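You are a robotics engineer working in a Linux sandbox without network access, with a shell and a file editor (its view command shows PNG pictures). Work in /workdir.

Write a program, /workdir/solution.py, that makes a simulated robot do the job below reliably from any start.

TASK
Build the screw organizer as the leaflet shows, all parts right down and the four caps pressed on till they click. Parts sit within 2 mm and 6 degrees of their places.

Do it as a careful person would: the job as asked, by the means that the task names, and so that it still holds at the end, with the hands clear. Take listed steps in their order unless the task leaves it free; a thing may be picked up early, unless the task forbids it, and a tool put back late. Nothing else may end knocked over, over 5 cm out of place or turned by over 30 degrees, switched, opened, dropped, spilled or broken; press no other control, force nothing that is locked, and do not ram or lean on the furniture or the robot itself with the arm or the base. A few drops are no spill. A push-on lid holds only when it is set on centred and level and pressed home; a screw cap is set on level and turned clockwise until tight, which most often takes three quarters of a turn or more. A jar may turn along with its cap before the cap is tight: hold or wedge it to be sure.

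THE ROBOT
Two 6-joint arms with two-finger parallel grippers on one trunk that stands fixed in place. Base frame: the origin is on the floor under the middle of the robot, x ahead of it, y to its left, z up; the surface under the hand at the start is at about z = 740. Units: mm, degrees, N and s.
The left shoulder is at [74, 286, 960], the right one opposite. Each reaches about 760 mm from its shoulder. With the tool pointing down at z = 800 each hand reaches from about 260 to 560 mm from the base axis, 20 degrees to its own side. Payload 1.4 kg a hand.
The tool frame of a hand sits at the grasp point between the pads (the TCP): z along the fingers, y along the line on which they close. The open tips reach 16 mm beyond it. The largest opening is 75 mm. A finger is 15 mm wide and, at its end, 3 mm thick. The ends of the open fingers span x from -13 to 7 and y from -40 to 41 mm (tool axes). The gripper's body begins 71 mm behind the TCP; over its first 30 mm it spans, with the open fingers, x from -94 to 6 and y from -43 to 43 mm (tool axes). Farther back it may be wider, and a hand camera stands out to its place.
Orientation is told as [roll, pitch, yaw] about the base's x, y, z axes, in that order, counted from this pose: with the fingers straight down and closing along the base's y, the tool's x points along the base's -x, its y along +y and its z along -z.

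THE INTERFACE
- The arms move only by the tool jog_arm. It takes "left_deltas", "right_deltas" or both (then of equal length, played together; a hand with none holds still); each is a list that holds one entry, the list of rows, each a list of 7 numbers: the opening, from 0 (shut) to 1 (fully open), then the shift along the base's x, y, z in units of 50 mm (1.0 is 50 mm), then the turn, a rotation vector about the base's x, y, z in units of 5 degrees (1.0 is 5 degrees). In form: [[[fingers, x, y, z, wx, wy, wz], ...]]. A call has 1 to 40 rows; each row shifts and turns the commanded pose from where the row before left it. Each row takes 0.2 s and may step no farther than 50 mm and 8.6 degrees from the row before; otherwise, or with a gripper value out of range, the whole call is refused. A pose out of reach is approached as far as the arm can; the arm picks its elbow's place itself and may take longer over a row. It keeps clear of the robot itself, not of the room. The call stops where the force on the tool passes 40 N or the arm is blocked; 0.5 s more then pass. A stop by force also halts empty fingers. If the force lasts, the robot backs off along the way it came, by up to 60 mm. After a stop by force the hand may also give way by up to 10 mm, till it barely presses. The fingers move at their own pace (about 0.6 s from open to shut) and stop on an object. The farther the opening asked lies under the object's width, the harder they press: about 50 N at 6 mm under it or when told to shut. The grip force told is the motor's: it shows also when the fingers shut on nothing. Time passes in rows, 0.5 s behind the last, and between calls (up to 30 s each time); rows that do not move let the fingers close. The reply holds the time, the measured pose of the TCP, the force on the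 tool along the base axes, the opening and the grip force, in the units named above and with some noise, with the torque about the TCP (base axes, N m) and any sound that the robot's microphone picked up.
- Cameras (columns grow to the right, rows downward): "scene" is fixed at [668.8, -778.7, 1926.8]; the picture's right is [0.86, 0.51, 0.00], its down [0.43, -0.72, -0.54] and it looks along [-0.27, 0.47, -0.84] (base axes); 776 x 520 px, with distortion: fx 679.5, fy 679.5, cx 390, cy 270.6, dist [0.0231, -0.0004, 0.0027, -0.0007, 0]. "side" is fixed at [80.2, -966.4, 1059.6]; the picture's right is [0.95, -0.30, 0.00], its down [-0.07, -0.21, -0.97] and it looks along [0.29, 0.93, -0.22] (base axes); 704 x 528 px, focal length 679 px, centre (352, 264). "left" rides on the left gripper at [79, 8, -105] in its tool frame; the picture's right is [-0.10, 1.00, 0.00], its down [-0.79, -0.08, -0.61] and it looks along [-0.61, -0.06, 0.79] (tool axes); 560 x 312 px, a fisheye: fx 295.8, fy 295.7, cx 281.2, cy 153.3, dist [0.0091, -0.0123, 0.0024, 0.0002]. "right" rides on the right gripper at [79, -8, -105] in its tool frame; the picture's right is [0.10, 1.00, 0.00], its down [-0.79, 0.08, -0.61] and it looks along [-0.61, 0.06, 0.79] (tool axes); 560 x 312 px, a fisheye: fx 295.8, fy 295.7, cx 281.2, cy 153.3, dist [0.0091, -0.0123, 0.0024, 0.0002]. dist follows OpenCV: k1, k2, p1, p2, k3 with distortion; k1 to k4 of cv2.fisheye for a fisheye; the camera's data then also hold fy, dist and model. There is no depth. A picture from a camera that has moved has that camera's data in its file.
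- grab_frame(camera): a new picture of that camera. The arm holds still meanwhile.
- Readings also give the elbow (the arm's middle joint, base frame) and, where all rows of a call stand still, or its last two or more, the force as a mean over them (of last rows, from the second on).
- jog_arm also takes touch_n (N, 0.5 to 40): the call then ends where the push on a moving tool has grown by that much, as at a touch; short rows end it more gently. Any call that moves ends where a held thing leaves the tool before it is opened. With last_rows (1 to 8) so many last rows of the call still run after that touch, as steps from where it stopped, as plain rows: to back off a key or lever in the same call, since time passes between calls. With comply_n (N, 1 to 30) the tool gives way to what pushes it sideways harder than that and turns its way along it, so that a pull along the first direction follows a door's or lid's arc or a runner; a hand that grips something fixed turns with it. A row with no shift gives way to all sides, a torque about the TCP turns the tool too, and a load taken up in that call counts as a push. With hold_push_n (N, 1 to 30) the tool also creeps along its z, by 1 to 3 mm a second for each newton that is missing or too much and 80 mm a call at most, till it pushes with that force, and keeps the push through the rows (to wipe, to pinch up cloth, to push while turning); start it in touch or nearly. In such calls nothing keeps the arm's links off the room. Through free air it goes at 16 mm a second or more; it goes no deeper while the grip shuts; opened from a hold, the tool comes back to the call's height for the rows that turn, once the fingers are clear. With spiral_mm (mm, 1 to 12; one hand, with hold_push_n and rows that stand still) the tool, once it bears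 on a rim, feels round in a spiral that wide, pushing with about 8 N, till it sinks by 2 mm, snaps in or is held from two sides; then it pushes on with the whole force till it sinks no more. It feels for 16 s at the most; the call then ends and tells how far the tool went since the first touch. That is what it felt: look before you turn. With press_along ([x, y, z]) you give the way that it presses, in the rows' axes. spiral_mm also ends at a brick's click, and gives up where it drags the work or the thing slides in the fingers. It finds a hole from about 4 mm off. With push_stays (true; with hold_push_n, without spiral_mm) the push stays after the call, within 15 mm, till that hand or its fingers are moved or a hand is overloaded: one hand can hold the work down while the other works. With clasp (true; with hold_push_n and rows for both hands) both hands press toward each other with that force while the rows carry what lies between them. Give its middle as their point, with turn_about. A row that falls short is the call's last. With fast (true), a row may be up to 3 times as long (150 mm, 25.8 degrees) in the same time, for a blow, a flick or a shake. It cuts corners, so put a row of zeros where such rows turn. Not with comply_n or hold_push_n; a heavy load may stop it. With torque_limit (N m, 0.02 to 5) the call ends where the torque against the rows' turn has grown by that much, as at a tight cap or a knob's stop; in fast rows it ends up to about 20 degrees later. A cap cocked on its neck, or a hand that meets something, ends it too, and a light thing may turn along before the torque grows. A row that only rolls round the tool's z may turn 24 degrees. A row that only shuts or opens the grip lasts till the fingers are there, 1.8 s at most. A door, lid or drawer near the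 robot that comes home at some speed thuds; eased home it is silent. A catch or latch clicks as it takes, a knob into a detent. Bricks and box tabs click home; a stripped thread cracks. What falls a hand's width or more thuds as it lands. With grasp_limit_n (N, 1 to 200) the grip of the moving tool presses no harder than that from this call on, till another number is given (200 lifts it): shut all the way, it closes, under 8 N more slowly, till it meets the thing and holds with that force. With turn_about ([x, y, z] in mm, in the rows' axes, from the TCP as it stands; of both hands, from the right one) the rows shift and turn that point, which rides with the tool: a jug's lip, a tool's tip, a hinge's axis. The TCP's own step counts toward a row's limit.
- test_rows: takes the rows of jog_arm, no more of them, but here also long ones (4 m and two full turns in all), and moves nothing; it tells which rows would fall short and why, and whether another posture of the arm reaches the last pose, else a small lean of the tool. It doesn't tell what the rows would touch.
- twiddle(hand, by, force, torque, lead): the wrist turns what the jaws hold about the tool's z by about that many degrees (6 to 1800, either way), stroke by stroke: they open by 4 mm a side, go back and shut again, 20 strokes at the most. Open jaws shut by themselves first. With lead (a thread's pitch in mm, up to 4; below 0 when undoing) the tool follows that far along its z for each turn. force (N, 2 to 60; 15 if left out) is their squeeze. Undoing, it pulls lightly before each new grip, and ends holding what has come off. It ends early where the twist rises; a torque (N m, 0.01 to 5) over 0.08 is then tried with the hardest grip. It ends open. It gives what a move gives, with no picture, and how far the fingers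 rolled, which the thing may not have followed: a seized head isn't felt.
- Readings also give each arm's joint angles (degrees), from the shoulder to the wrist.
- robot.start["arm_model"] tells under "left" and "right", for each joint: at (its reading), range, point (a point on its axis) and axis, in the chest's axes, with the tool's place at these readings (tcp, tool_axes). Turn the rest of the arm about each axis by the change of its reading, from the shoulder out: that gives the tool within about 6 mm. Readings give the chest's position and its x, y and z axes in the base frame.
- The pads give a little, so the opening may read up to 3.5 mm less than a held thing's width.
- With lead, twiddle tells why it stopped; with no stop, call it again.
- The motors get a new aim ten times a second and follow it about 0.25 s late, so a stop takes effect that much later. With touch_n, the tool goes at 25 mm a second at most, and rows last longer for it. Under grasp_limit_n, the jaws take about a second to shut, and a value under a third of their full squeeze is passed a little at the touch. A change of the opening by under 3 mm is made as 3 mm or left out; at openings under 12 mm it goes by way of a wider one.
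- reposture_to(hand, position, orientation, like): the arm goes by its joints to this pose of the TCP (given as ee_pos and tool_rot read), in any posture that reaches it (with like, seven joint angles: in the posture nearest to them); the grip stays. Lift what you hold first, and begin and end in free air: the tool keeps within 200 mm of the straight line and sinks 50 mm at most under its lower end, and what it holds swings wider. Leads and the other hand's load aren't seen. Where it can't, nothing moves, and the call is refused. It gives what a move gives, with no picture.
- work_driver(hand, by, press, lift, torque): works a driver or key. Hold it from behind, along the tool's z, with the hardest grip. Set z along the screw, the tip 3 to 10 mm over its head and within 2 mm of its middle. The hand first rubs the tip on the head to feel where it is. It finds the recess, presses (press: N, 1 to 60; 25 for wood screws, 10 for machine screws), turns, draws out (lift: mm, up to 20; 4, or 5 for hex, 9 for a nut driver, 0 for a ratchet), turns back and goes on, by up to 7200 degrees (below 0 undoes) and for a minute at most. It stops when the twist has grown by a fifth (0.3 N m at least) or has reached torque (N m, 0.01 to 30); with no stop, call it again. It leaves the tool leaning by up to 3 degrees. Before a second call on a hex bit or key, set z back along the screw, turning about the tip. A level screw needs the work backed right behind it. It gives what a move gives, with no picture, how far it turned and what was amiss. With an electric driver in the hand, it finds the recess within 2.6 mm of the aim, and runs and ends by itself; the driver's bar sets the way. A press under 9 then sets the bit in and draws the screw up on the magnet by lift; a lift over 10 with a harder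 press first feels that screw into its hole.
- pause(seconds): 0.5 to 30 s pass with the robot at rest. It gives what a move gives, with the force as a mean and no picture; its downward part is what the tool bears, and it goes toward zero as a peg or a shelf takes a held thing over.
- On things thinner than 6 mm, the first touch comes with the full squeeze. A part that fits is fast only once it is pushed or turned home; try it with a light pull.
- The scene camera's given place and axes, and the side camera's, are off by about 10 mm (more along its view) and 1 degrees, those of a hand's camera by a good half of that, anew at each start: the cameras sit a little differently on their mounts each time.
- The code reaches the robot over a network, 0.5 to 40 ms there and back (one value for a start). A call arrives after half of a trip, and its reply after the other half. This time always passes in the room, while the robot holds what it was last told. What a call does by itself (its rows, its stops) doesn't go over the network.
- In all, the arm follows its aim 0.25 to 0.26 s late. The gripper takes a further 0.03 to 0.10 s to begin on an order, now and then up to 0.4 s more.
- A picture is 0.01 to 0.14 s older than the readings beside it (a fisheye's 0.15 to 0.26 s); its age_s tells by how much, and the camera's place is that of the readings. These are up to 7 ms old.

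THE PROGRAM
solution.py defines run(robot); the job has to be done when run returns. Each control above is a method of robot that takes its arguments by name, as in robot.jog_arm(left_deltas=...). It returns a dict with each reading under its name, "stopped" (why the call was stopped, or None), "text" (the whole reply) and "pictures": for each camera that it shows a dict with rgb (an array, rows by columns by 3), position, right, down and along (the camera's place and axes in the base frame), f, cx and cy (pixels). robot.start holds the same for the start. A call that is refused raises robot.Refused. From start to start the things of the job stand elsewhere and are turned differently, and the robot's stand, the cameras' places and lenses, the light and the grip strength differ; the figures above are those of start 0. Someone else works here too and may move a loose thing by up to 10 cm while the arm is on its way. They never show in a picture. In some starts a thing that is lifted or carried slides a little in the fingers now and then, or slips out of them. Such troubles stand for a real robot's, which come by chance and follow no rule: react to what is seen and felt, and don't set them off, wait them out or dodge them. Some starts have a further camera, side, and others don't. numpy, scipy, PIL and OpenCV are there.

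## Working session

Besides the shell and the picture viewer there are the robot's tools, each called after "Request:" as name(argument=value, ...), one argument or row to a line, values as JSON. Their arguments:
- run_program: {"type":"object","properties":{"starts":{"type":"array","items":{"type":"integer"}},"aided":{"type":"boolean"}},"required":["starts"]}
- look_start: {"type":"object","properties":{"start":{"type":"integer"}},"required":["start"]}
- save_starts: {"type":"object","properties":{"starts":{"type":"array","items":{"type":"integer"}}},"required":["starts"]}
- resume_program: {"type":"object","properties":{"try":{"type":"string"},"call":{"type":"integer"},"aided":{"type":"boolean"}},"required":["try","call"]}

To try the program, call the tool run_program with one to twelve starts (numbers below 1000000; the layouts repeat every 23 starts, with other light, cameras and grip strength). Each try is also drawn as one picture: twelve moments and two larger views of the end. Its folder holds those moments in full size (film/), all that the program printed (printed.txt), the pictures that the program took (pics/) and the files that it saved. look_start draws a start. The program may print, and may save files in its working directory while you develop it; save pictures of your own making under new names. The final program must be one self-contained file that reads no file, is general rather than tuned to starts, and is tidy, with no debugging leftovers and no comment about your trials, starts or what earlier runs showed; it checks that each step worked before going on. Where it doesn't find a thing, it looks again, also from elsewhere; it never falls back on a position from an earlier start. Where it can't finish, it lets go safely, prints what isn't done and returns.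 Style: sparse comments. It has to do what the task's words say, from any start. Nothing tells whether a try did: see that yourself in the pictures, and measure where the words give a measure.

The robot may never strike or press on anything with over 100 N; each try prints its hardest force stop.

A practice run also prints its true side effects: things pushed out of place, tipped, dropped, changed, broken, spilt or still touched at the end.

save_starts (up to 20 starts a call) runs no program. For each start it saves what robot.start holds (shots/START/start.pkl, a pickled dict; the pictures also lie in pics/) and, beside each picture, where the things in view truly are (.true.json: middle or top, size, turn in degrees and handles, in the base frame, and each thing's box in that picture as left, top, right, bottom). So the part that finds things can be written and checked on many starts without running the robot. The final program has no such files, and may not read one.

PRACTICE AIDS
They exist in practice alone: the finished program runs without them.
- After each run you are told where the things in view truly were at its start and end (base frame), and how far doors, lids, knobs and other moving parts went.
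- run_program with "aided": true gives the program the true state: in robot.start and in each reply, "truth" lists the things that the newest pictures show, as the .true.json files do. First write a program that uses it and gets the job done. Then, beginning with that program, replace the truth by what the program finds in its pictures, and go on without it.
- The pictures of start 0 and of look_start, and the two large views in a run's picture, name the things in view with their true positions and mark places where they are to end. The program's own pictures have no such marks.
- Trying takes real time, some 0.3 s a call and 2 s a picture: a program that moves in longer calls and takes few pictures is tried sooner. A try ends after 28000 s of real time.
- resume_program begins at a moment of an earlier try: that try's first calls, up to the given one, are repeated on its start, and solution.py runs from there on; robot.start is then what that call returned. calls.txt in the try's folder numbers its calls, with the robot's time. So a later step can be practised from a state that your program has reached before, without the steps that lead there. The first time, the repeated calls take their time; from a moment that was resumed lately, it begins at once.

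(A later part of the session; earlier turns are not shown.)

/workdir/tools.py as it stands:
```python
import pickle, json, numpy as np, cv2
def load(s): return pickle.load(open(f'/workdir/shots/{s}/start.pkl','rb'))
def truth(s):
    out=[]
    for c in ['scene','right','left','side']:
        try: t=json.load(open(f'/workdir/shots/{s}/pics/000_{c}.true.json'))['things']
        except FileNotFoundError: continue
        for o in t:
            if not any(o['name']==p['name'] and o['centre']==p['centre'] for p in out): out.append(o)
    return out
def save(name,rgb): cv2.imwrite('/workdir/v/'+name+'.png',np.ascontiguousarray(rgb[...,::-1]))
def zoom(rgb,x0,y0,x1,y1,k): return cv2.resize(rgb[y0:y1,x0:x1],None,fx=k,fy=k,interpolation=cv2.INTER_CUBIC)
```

View /workdir/v/m0.png

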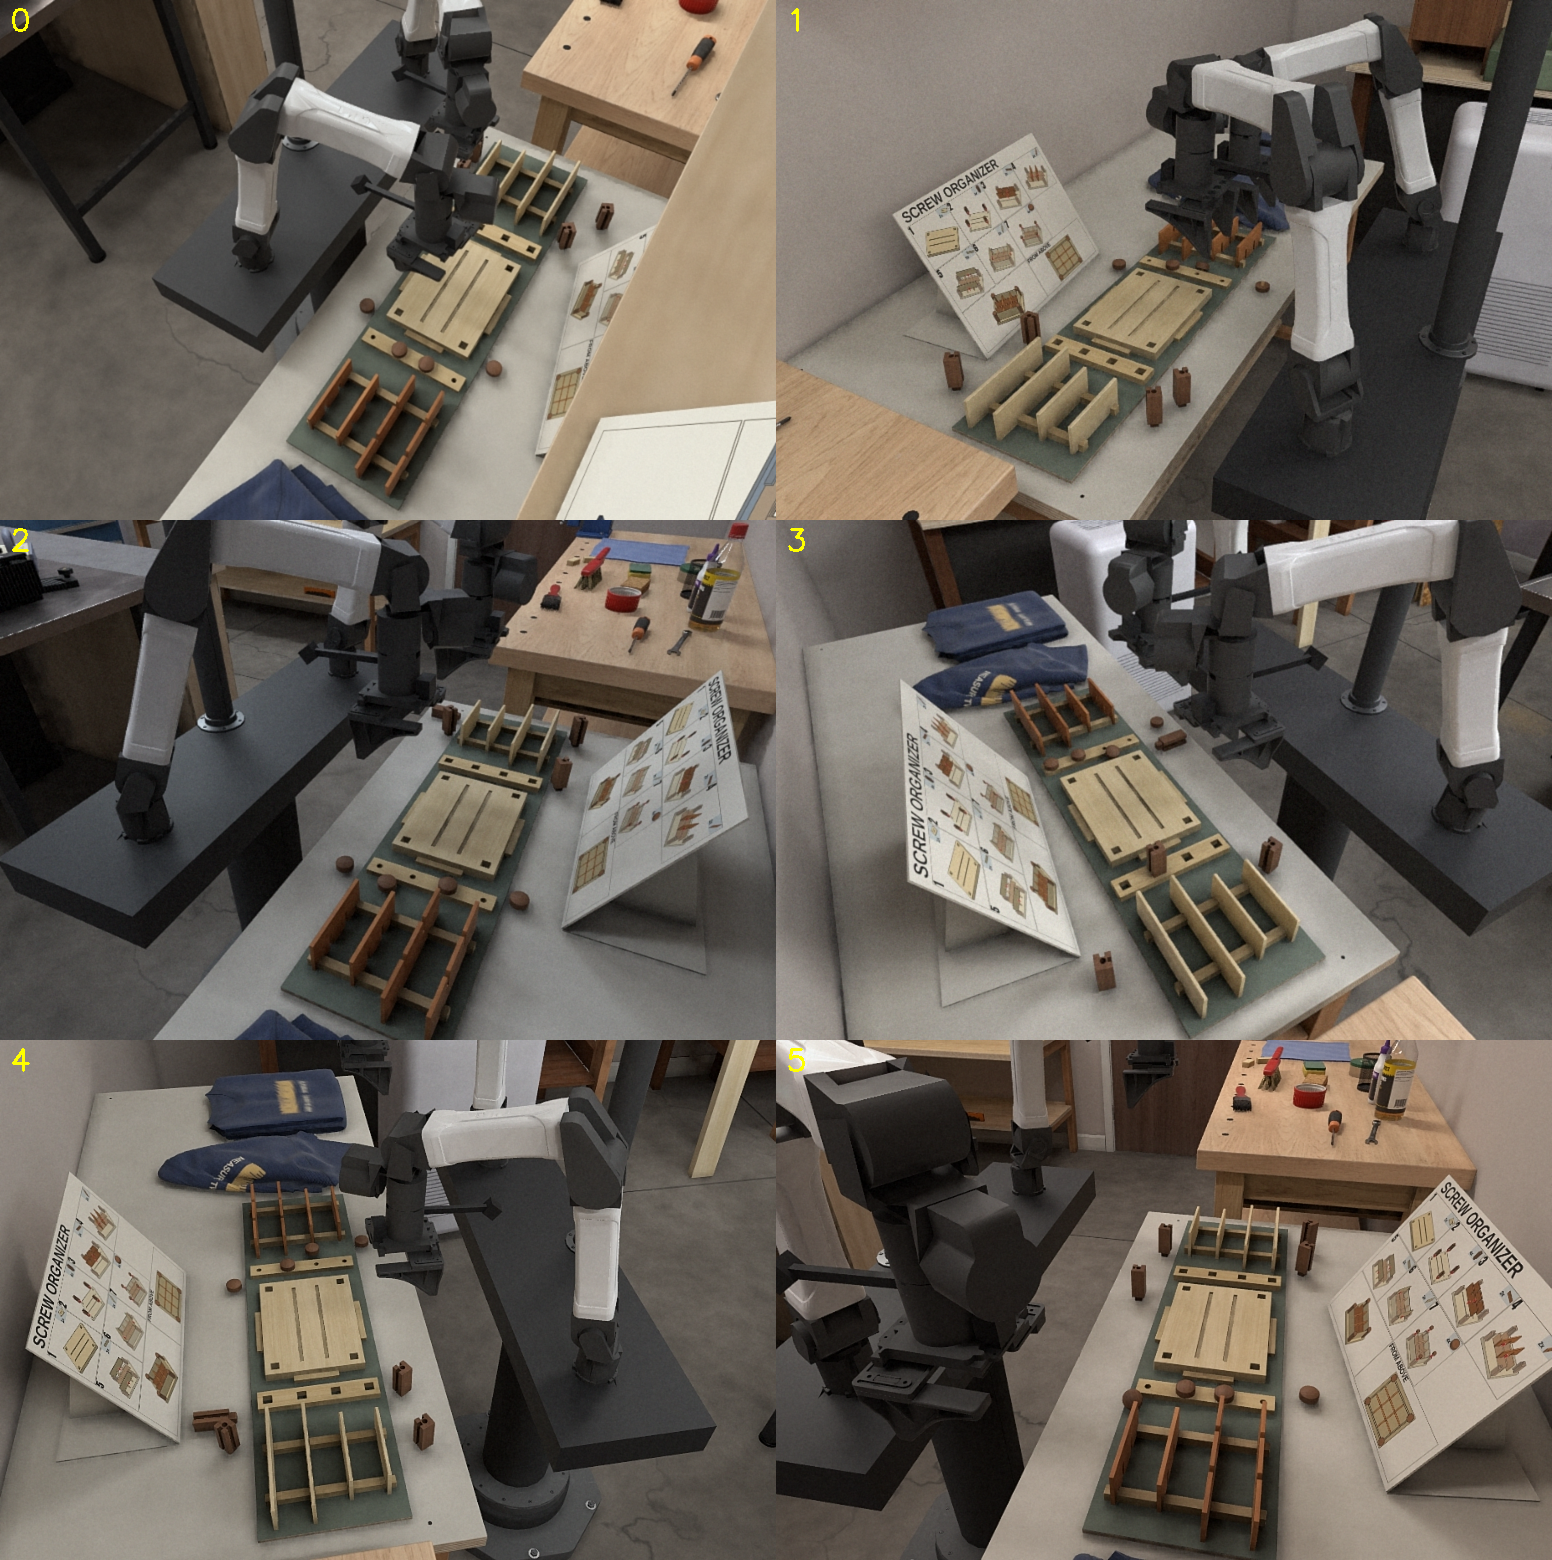

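View /workdir/v/m1.png

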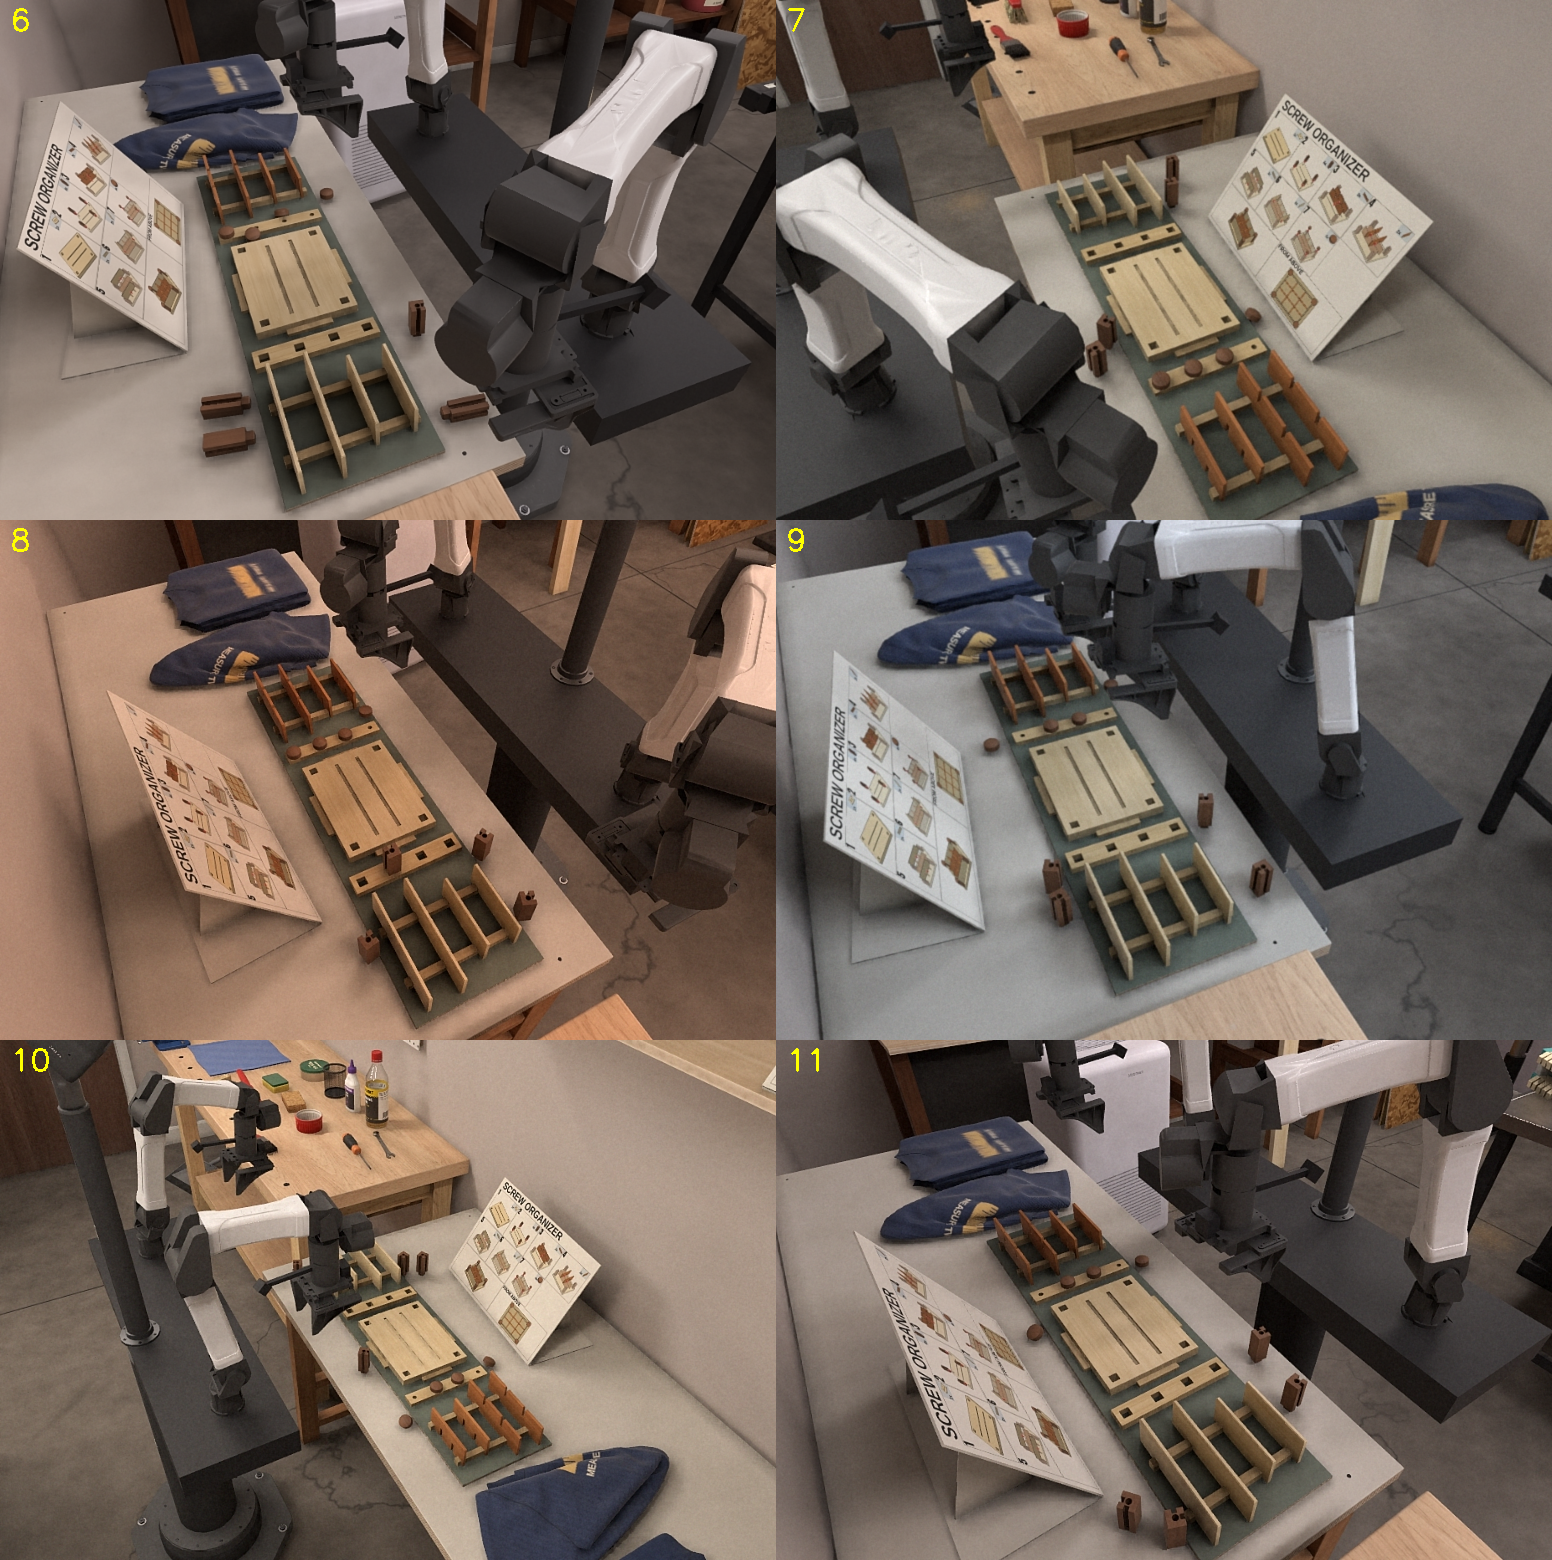

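View /workdir/v/m2.png

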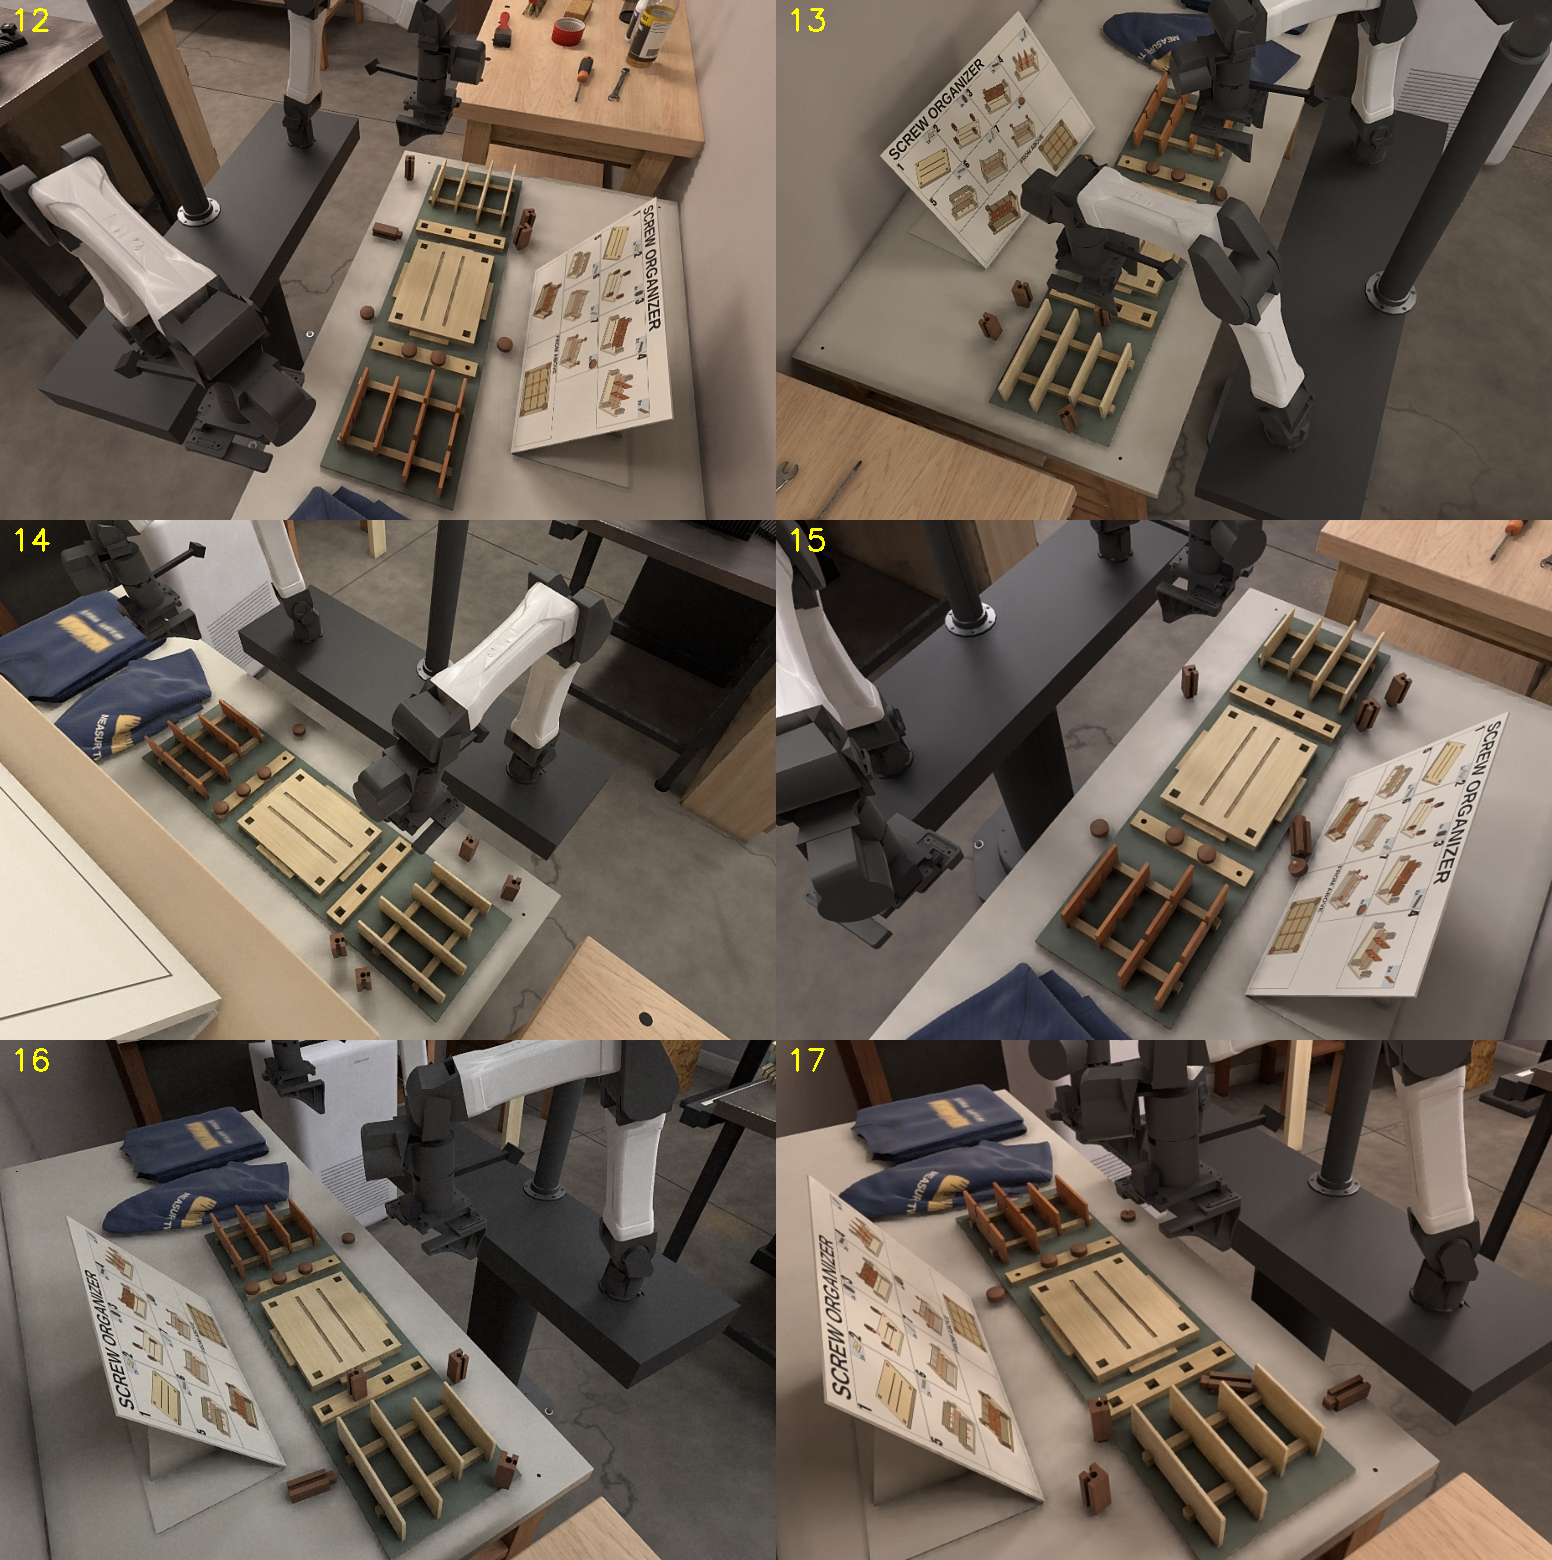

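View /workdir/v/m3.png

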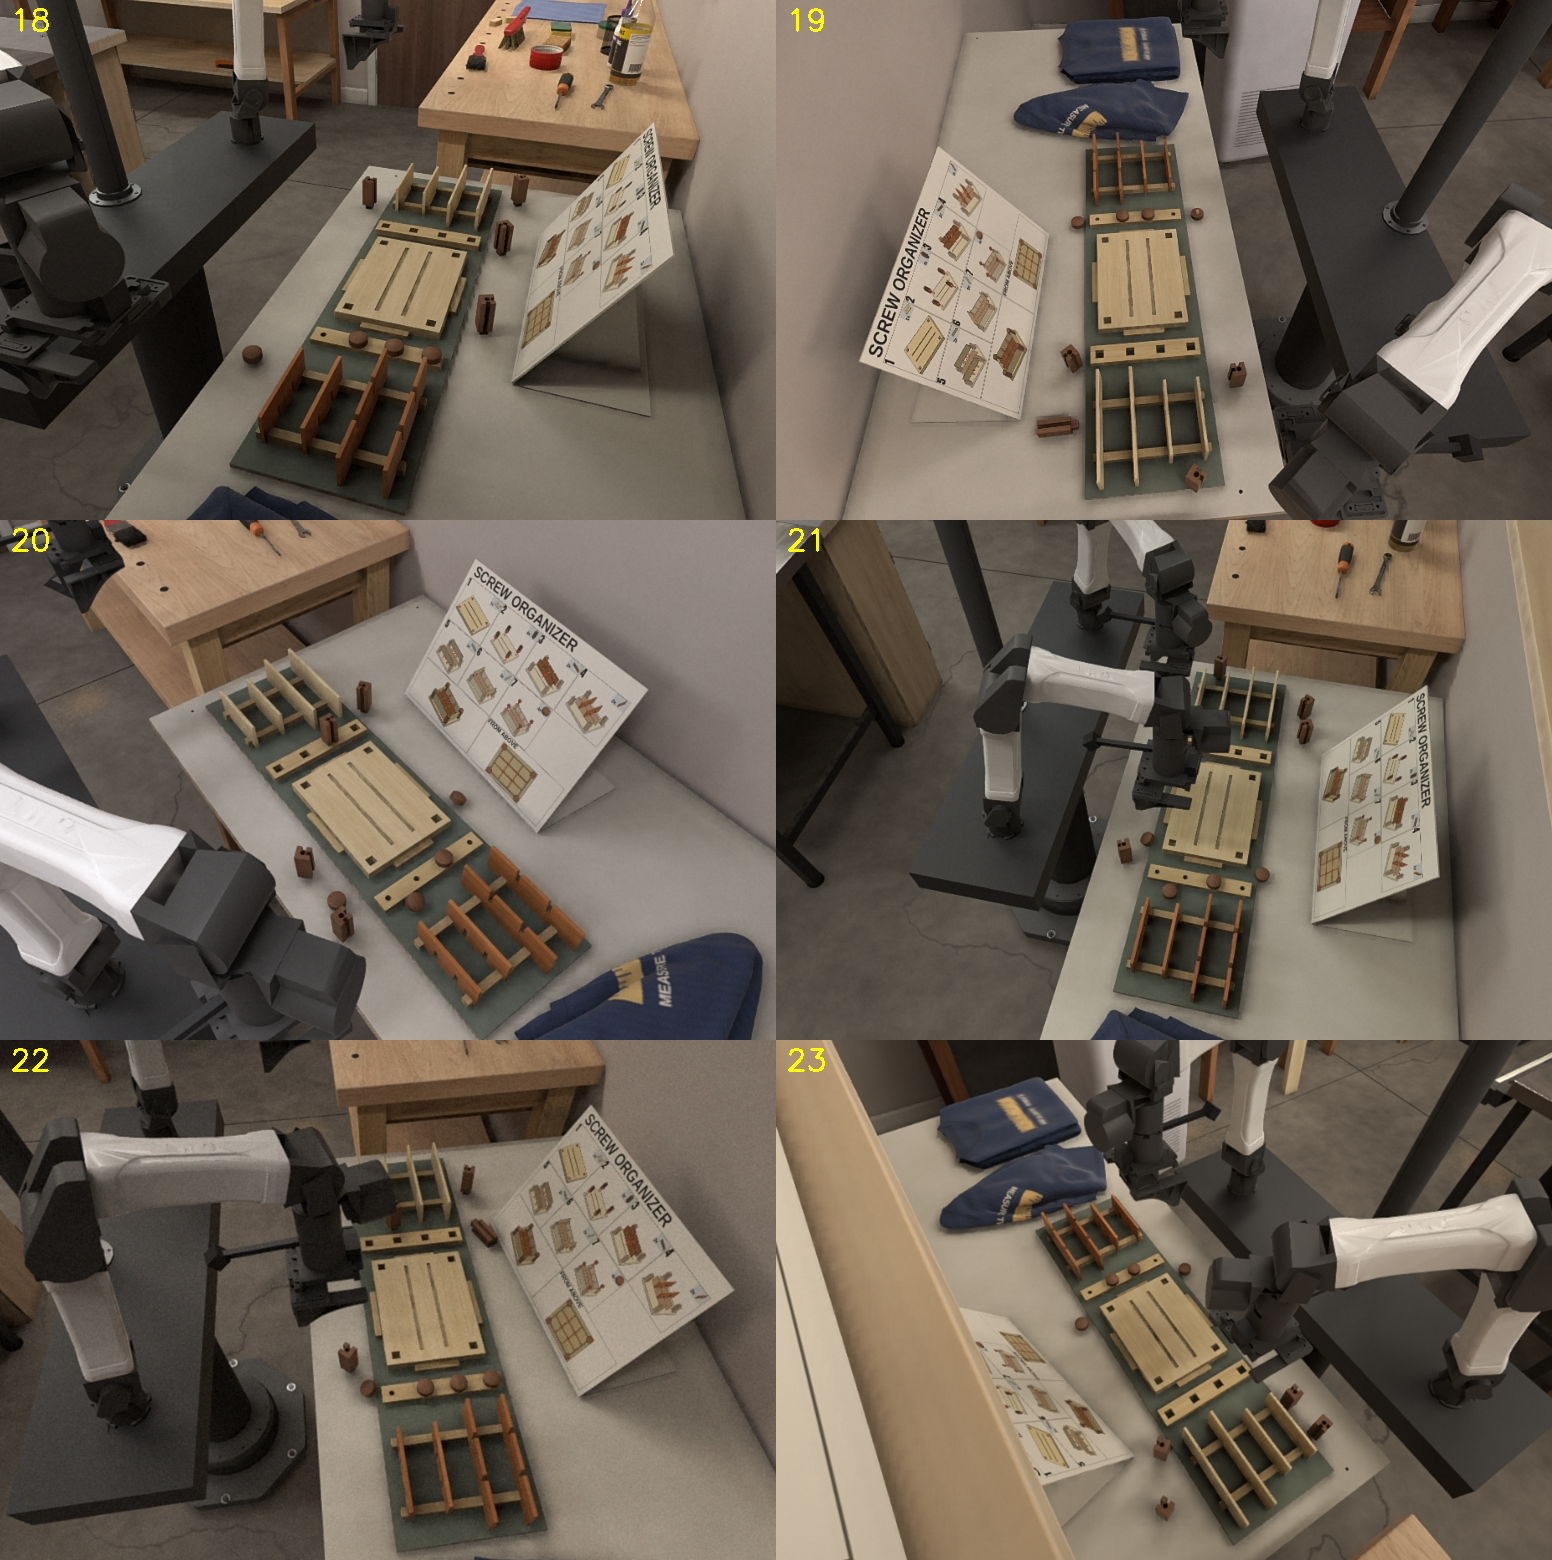

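Request:
look_start(
  start=6,
)

```text
time_s: 0.0
left_ee_pos: [276.4, 441.1, 986.4]
left_tool_rot: [0.3, 0.8, 0.7]
left_ft_force: [0.4, 0.3, 0.4]
left_ft_torque: [-0.01, 0.03, 0.0]
left_opening: 75.1
left_gripper_force: 0.0
left_joint angles: [-28.2, 5.7, 0.0, 97.3, 77.6, 90.6, -27.5]
left_elbow: [100.9, 321.9, 1223.1]
right_ee_pos: [298.0, -145.8, 1013.0]
right_tool_rot: [0.9, 0.3, 0.6]
right_ft_force: [1.3, 0.0, 0.3]
right_ft_torque: [0.04, 0.03, 0.04]
right_opening: 75.1
right_gripper_force: 0.0
right_joint angles: [28.3, 11.2, 0.0, 84.9, 83.8, 89.0, 27.6]
right_elbow: [121.9, -266.0, 1219.0]
chest position: [-0.1, -0.2, 960.0]
chest axes: [[1.0, -0.0004, 0.0], [0.0004, 1.0, 0.0], [0.0, 0.0, 1.0]]
pictures: runs/003_start6/pics/000_scene.png, runs/003_start6/pics/000_right.png, runs/003_start6/pics/000_left.png, runs/003_start6/pics/000_side.png
```

```bash
cd /workdir; cat > crops.py <<'E'
from tools import *
import sys
name=sys.argv[1]
rows=[]
for s in range(23):
    cells=[]
    for o in [o for o in truth(s) if o['name']==name]:
        best=None
        for ss in (s,s+23):
            if ss>39: continue
            d=load(ss)
            for c in d['pictures']:
                if c in('left','right'): continue
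                for p in json.load(open(f'shots/{ss}/pics/000_{c}.true.json'))['things']:
                    if p['name']==name and np.allclose(p['centre'],o['centre'],atol=3):
                        b=p['box']; a=(b[2]-b[0])*(b[3]-b[1])
                        if best is None or a>best[0]: best=(a,d['pictures'][c]['rgb'],b)
        _,im,b=best
        cx,cy=(b[0]+b[2])//2,(b[1]+b[3])//2; r=max(b[2]-b[0],b[3]-b[1])//2+6
        im=cv2.copyMakeBorder(im,80,80,80,80,0)
        c=cv2.resize(im[cy+80-r:cy+80+r,cx+80-r:cx+80+r],(130,130),interpolation=cv2.INTER_CUBIC)
        c=(255*(c/255.)**0.7).astype(np.uint8)
        cv2.putText(c,f"{s} t{o['tilt']} y{int(o['yaw'])}",(2,12),0,0.42,(255,255,0),1)
        cells.append(c)
    rows.append(np.hstack(cells))
rows.append(np.zeros_like(rows[0]))
save('crop_'+name.split()[1],np.hstack([np.vstack(rows[0:8]),np.vstack(rows[8:16]),np.vstack(rows[16:24])]))
E
python3 crops.py "corner post"; python3 crops.py "post cap"
```

```text
Traceback (most recent call last):
  File "/workdir/crops.py", line 16, in <module>
    b=p['box']; a=(b[2]-b[0])*(b[3]-b[1])
      ~^^^^^^^
KeyError: 'box'
Traceback (most recent call last):
  File "/workdir/crops.py", line 16, in <module>
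    b=p['box']; a=(b[2]-b[0])*(b[3]-b[1])
      ~^^^^^^^
KeyError: 'box'
```

View /workdir/v/crop_post.png

```text
The path /workdir/v/crop_post.png does not exist. Please provide a valid path.
```

View /workdir/v/crop_cap.png

```text
The path /workdir/v/crop_cap.png does not exist. Please provide a valid path.
```

View /workdir/runs/003_start6/pics/000_scene.png

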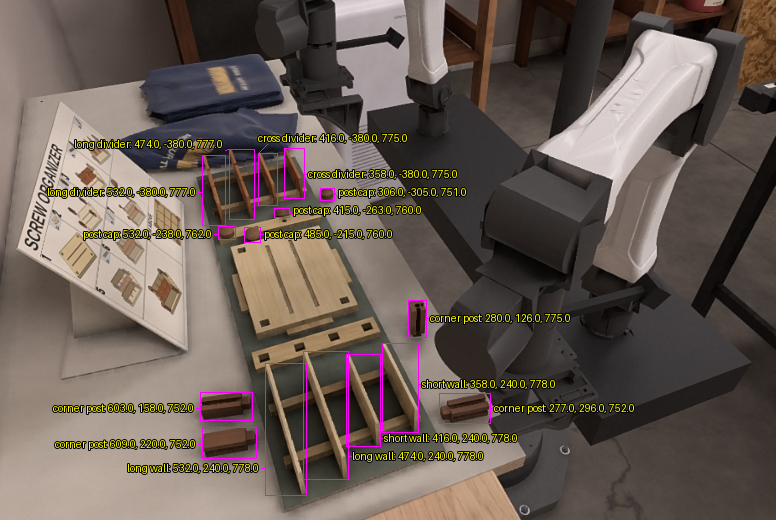

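```bash
cd /workdir; sed -i "s/if p\['name'\]==name and/if 'box' in p and p['name']==name and/" crops.py; python3 crops.py "corner post"; python3 crops.py "post cap"
```

```text
(no output)
```

View /workdir/v/crop_post.png

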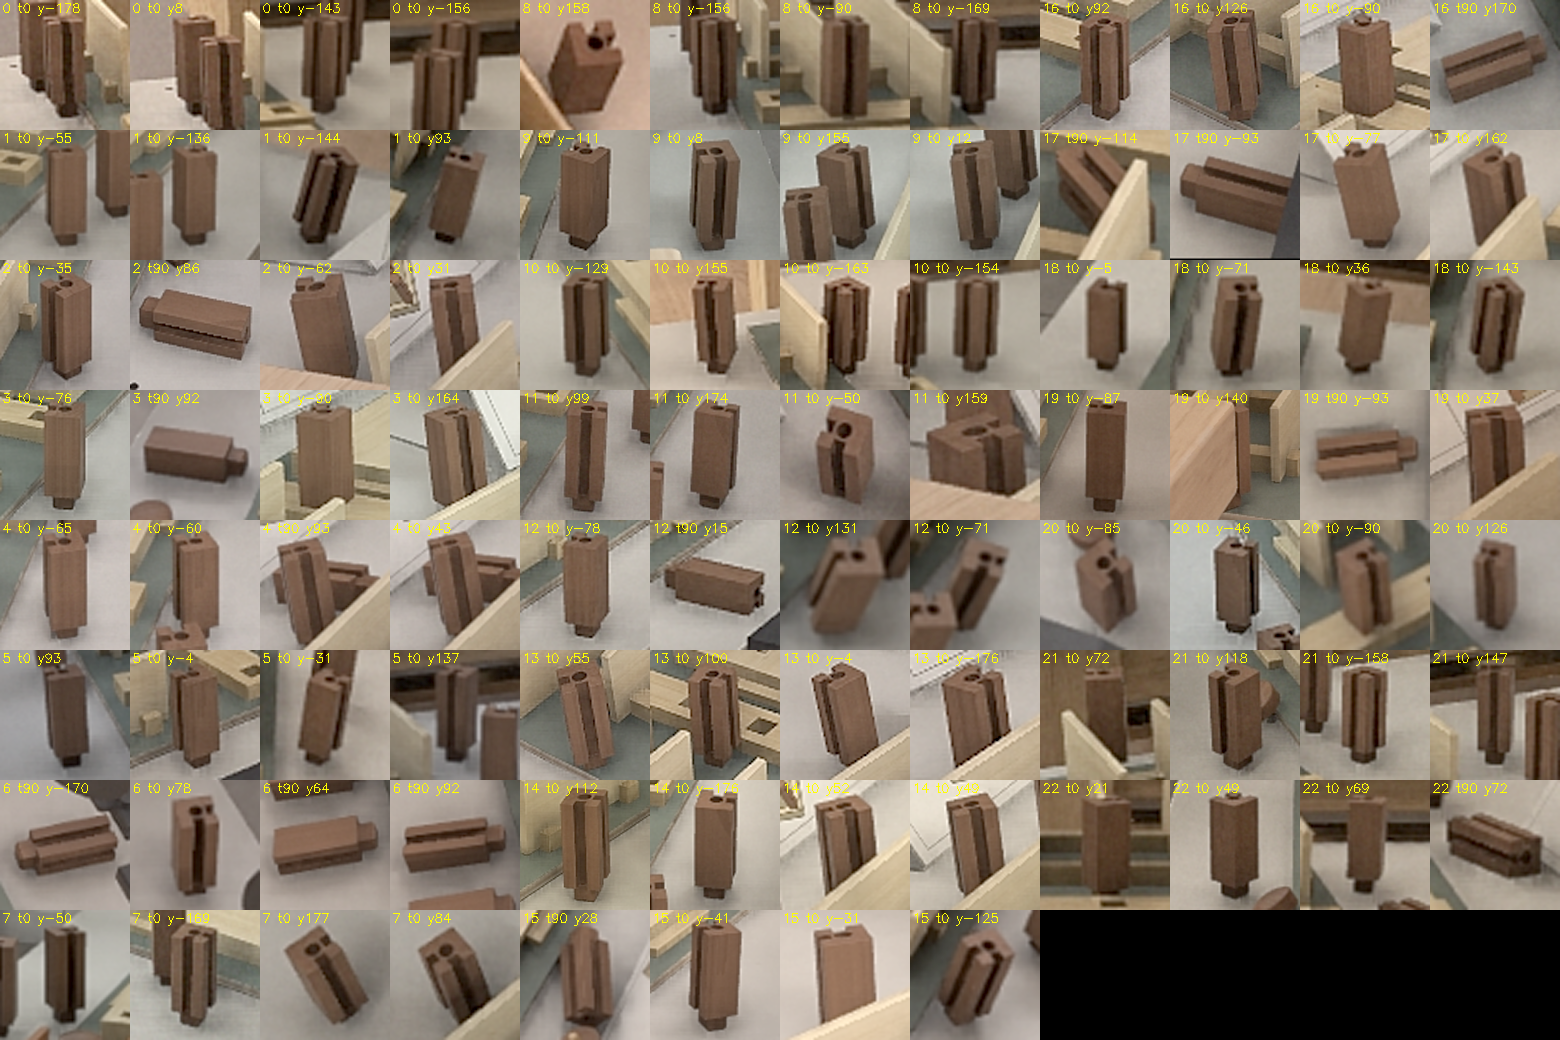

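View /workdir/v/crop_cap.png

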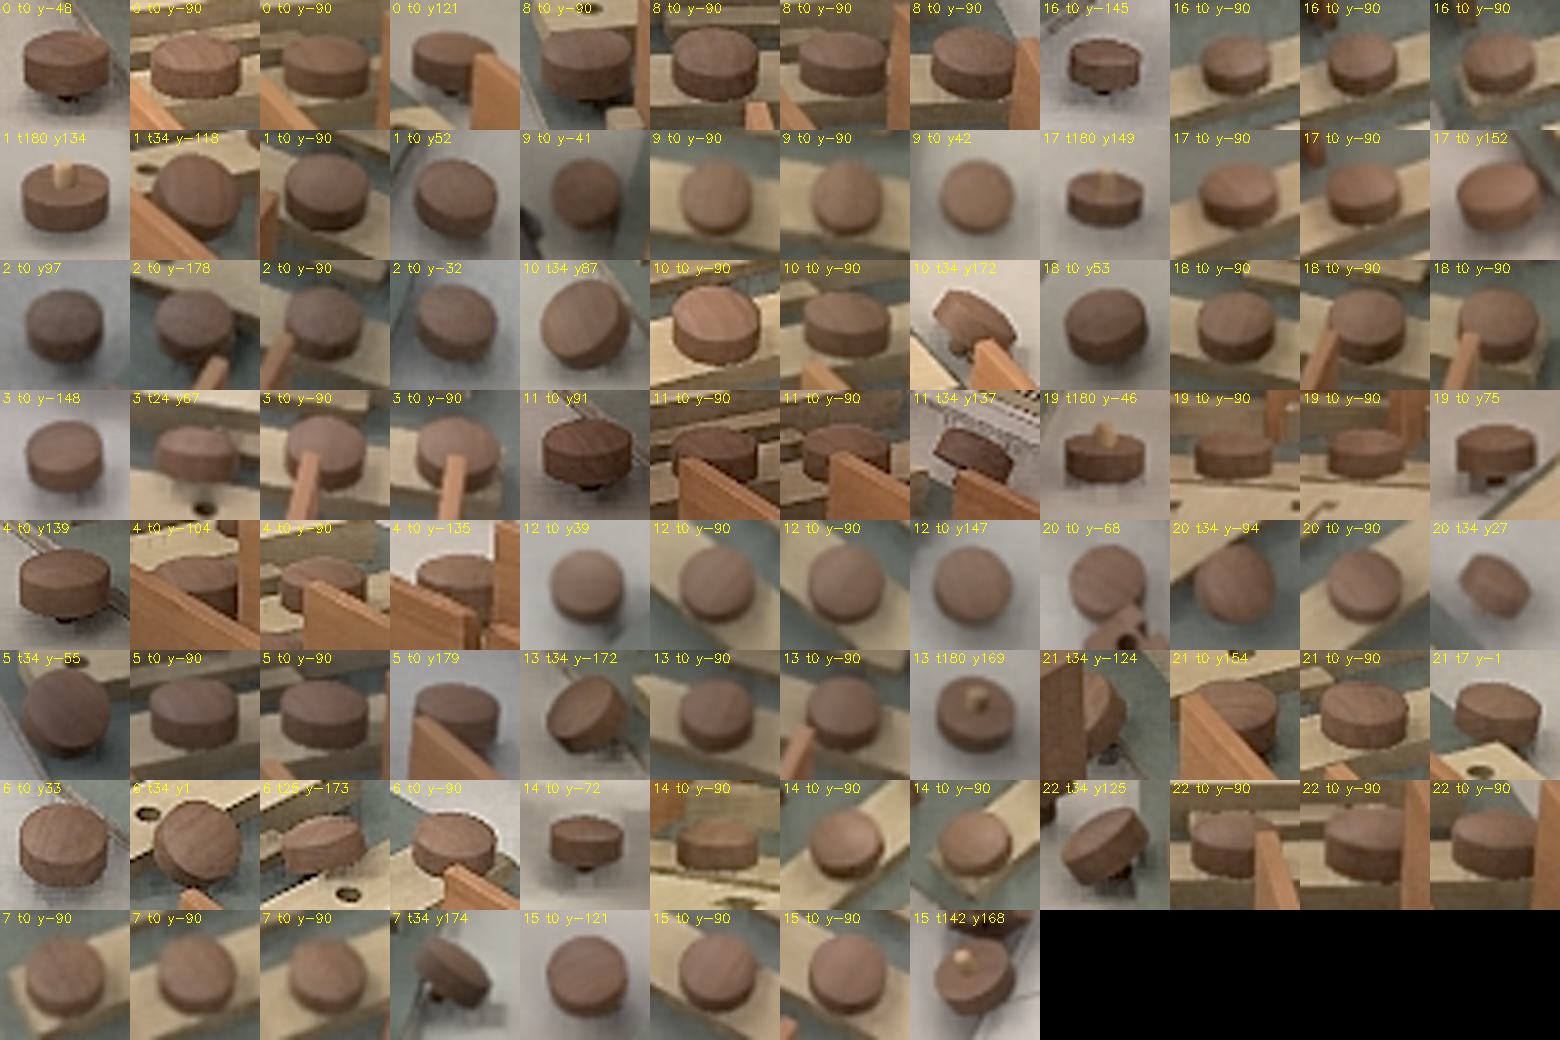

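```bash
cd /workdir; which gcc cc g++ clang tcc; python3 -c "import numba" ; python3 -c "import matplotlib"; cat > solution.py <<'E'
import numpy as np, pickle, time, os
from scipy.spatial.transform import Rotation as Rot
R0=np.diag([-1.,1,-1])
def rot(rpy): return Rot.from_euler('xyz',rpy,degrees=True).as_matrix()@R0
log=[]
def run(robot):
    print(os.getcwd(), os.listdir('.'))
    print([k for k in robot.start]); print(dir(robot))
    st={'r':robot.start}
    def call(name,**k):
        t=time.time(); r=getattr(robot,name)(**k)
        log.append((name,k,r))
        print(name,'%.2fs'%(time.time()-t),r.get('time_s'),r.get('stopped'),list(r.get('pictures',{})), r.get('left_ee_pos'),r.get('left_tool_rot'),r.get('left_ft_force'))
        if 'left_ee_pos' in r: st['r']=r
        return r
    cmd={h:[np.array(robot.start[h+'_ee_pos']),rot(robot.start[h+'_tool_rot'])] for h in('left','right')}
    def move(h,p,rpy,g=1.,hold=0):
        p=np.array(p,float);R=rot(rpy)
        dp=p-cmd[h][0];w=Rot.from_matrix(R@cmd[h][1].T).as_rotvec(degrees=True)
        n=int(max(1,np.ceil(np.linalg.norm(dp)/30),np.ceil(np.linalg.norm(w)/8)))
        rows=[[g,*(dp/n/50),*(w/n/5)]]*n+[[g,0,0,0,0,0,0]]*hold
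        cmd[h]=[p,R]
        print('cmd',h,p,rpy)
        return call('jog_arm',**{h+'_deltas':[[[float(v) for v in r] for r in rows]]})
    r=move('right',[300,-400,960],[0,0,0]); print(r['text']); print([k for k in r])
    for p,a in [([400,0,900],[0,0,0]),([400,0,900],[0,0,0]),([400,-30,830],[0,0,0]),([350,-30,800],[0,0,0]),([400,-60,860],[0,0,-70]),([330,150,850],[0,0,0]),([330,190,870],[0,0,-60]),([420,130,870],[0,0,-90])]:
        move('left',p,a); r=call('grab_frame',camera='left')
    print(r['text'])
    for d in [1,1,1,1,-1,-1,-1,-1]:
        move('left',cmd['left'][0]+[d,0,0],[0,0,-90])
    move('left',[300,300,960],[0,0,0],g=0); call('grab_frame',camera='left')
    for p,a in [([400,-150,900],[0,0,0]),([400,-220,830],[0,0,0]),([400,-260,860],[0,0,90]),([400,-400,870],[0,0,0]),([400,-400,860],[0,0,-90])]:
        move('right',p,a); r=call('grab_frame',camera='right')
    move('right',[250,-550,960],[0,0,0],g=0); call('grab_frame',camera='right')
    call('grab_frame',camera='scene');call('grab_frame',camera='side')
    r=call('test_rows',right_deltas=[[[1,8,4,-3,0,0,0]]]); print(r['text'])
    pickle.dump((robot.start,log),open('log.pkl','wb'))
E
```

```text
which: no gcc in (/usr/local/sbin:/usr/local/bin:/usr/sbin:/usr/bin:/sbin:/bin)
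which: no cc in (/usr/local/sbin:/usr/local/bin:/usr/sbin:/usr/bin:/sbin:/bin)
which: no g++ in (/usr/local/sbin:/usr/local/bin:/usr/sbin:/usr/bin:/sbin:/bin)
which: no clang in (/usr/local/sbin:/usr/local/bin:/usr/sbin:/usr/bin:/sbin:/bin)
which: no tcc in (/usr/local/sbin:/usr/local/bin:/usr/sbin:/usr/bin:/sbin:/bin)
Traceback (most recent call last):
  File "<string>", line 1, in <module>
    import numba
ModuleNotFoundError: No module named 'numba'
Traceback (most recent call last):
  File "<string>", line 1, in <module>
    import matplotlib
ModuleNotFoundError: No module named 'matplotlib'
```

Request:
run_program(
  starts=[0],
  aided=true,
)

```text
start 0: the program ran to its end; ended at 39 s after 42 calls; force stops 0; side effects: none; picture: runs/004_start0/film.png
truly, at the start (base frame, mm): corner post middle [269.0, 151.0, 775.0], turned -178.0 degrees; corner post middle [264.0, 224.0, 775.0], turned 8.0 degrees; corner post middle [533.0, 102.0, 775.0], turned -143.0 degrees; corner post middle [581.0, 189.0, 775.0], turned -156.0 degrees; long wall middle [482.0, 190.0, 778.0], turned -90.0 degrees; long wall middle [424.0, 190.0, 778.0], turned -90.0 degrees; short wall middle [366.0, 190.0, 778.0], turned -90.0 degrees; short wall middle [308.0, 190.0, 778.0], turned -90.0 degrees; long divider middle [424.0, -430.0, 777.0], turned -90.0 degrees; cross divider middle [308.0, -430.0, 775.0], turned -90.0 degrees; long divider middle [482.0, -430.0, 777.0], turned -90.0 degrees; cross divider middle [366.0, -430.0, 775.0], turned -90.0 degrees; post cap middle [260.0, -233.0, 751.0], turned -48.0 degrees; post cap middle [366.0, -288.0, 762.0], turned -90.0 degrees; post cap middle [424.0, -288.0, 762.0], turned -90.0 degrees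; post cap middle [534.0, -227.0, 751.0], turned 121.0 degrees
truly, at the end (base frame, mm): corner post middle [269.0, 151.0, 775.0], turned -178.0 degrees; corner post middle [264.0, 224.0, 775.0], turned 8.0 degrees; corner post middle [533.0, 102.0, 775.0], turned -143.0 degrees; corner post middle [581.0, 189.0, 775.0], turned -156.0 degrees; long wall middle [482.0, 190.0, 778.0], turned -90.0 degrees; long wall middle [424.0, 190.0, 778.0], turned -90.0 degrees; short wall middle [366.0, 190.0, 778.0], turned -90.0 degrees; short wall middle [305.0, 190.0, 778.0], turned -90.0 degrees; long divider middle [424.0, -430.0, 777.0], turned -90.0 degrees; cross divider middle [308.0, -430.0, 775.0], turned -90.0 degrees; long divider middle [482.0, -430.0, 777.0], turned -90.0 degrees; cross divider middle [366.0, -430.0, 775.0], turned -90.0 degrees; post cap middle [260.0, -233.0, 751.0], turned -48.0 degrees; post cap middle [366.0, -288.0, 762.0], turned -90.0 degrees; post cap middle [424.0, -288.0, 762.0], turned -90.0 degrees; post cap middle [534.0, -227.0, 751.0], turned 121.0 degrees
90]
jog_arm 0.88s 15.1 None [] [405.7, 141.9, 855.8] [0.9, -0.5, -69.8] [-6.5, 4.0, -0.6]
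cmd left [422. 130. 870.] [0, 0, -90]
jog_arm 0.88s 15.8 None [] [407.4, 141.4, 856.1] [1.0, -0.5, -69.9] [-6.6, 4.0, -1.4]
cmd left [423. 130. 870.] [0, 0, -90]
jog_arm 1.57s 16.5 None [] [408.1, 141.6, 856.5] [1.0, -0.5, -69.9] [-6.4, 3.9, -1.0]
cmd left [424. 130. 870.] [0, 0, -90]
jog_arm 0.74s 17.2 None [] [408.1, 141.6, 856.5] [1.0, -0.5, -70.0] [-5.7, 3.1, -1.3]
cmd left [423. 130. 870.] [0, 0, -90]
jog_arm 0.77s 18.0 None [] [408.2, 141.6, 856.6] [1.0, -0.5, -70.0] [-7.0, 1.6, -0.5]
cmd left [422. 130. 870.] [0, 0, -90]
jog_arm 0.84s 18.7 None [] [408.0, 141.3, 856.6] [1.0, -0.5, -70.0] [-4.5, 3.2, -0.1]
cmd left [421. 130. 870.] [0, 0, -90]
jog_arm 0.80s 19.4 None [] [407.8, 140.8, 856.6] [1.0, -0.5, -70.1] [-2.9, 2.0, 0.1]
cmd left [420. 130. 870.] [0, 0, -90]
jog_arm 0.76s 20.1 None [] [407.8, 140.8, 856.6] [1.0, -0.5, -70.1] [-3.1, 1.5, -0.1]
cmd left [300. 300. 960.] [0, 0, 0]
jog_arm 3.02s 23.0 None [] [293.5, 313.7, 942.4] [0.5, -1.6, 17.9] [3.8, 0.1, 0.9]
grab_frame 2.05s None None ['left'] None None None
cmd right [ 400. -150.  900.] [0, 0, 0]
jog_arm 3.04s 25.6 None [] [291.7, 312.4, 941.8] [0.3, -1.1, 18.8] [4.9, 0.7, 0.9]
grab_frame 1.50s None None ['right'] None None None
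cmd right [ 400. -220.  830.] [0, 0, 0]
jog_arm 1.68s 26.9 None [] [291.6, 312.4, 941.7] [0.3, -1.1, 18.8] [4.8, 0.5, 1.8]
grab_frame 1.32s None None ['right'] None None None
cmd right [ 400. -260.  860.] [0, 0, 90]
jog_arm 3.24s 29.9 None [] [291.3, 312.4, 941.6] [0.3, -1.1, 18.8] [3.6, 0.1, 0.4]
grab_frame 2.56s None None ['right'] None None None
cmd right [ 400. -400.  870.] [0, 0, 0]
jog_arm 3.24s 32.8 None [] [290.8, 312.4, 941.6] [0.3, -1.0, 18.8] [3.5, -0.1, 1.3]
grab_frame 1.43s None None ['right'] None None None
cmd right [ 400. -400.  860.] [0, 0, -90]
jog_arm 3.08s 35.7 None [] [290.6, 312.4, 941.5] [0.3, -1.0, 18.8] [3.2, 1.5, 0.3]
grab_frame 2.40s None None ['right'] None None None
cmd right [ 250. -550.  960.] [0, 0, 0]
jog_arm 3.59s 38.7 None [] [290.3, 312.3, 941.4] [0.3, -1.0, 18.8] [3.9, -0.4, 0.8]
grab_frame 1.86s None None ['right'] None None None
grab_frame 1.27s None None ['scene'] None None None
grab_frame 0.81s None None ['side'] None None None
test_rows 0.25s None None [] None None None
right hand would fall short: row 1 (row 1: joint 4 at its end (1 is at the shoulder); short by 152.0 mm and 0.0 degrees; no clear posture reaches the last pose from here)
```

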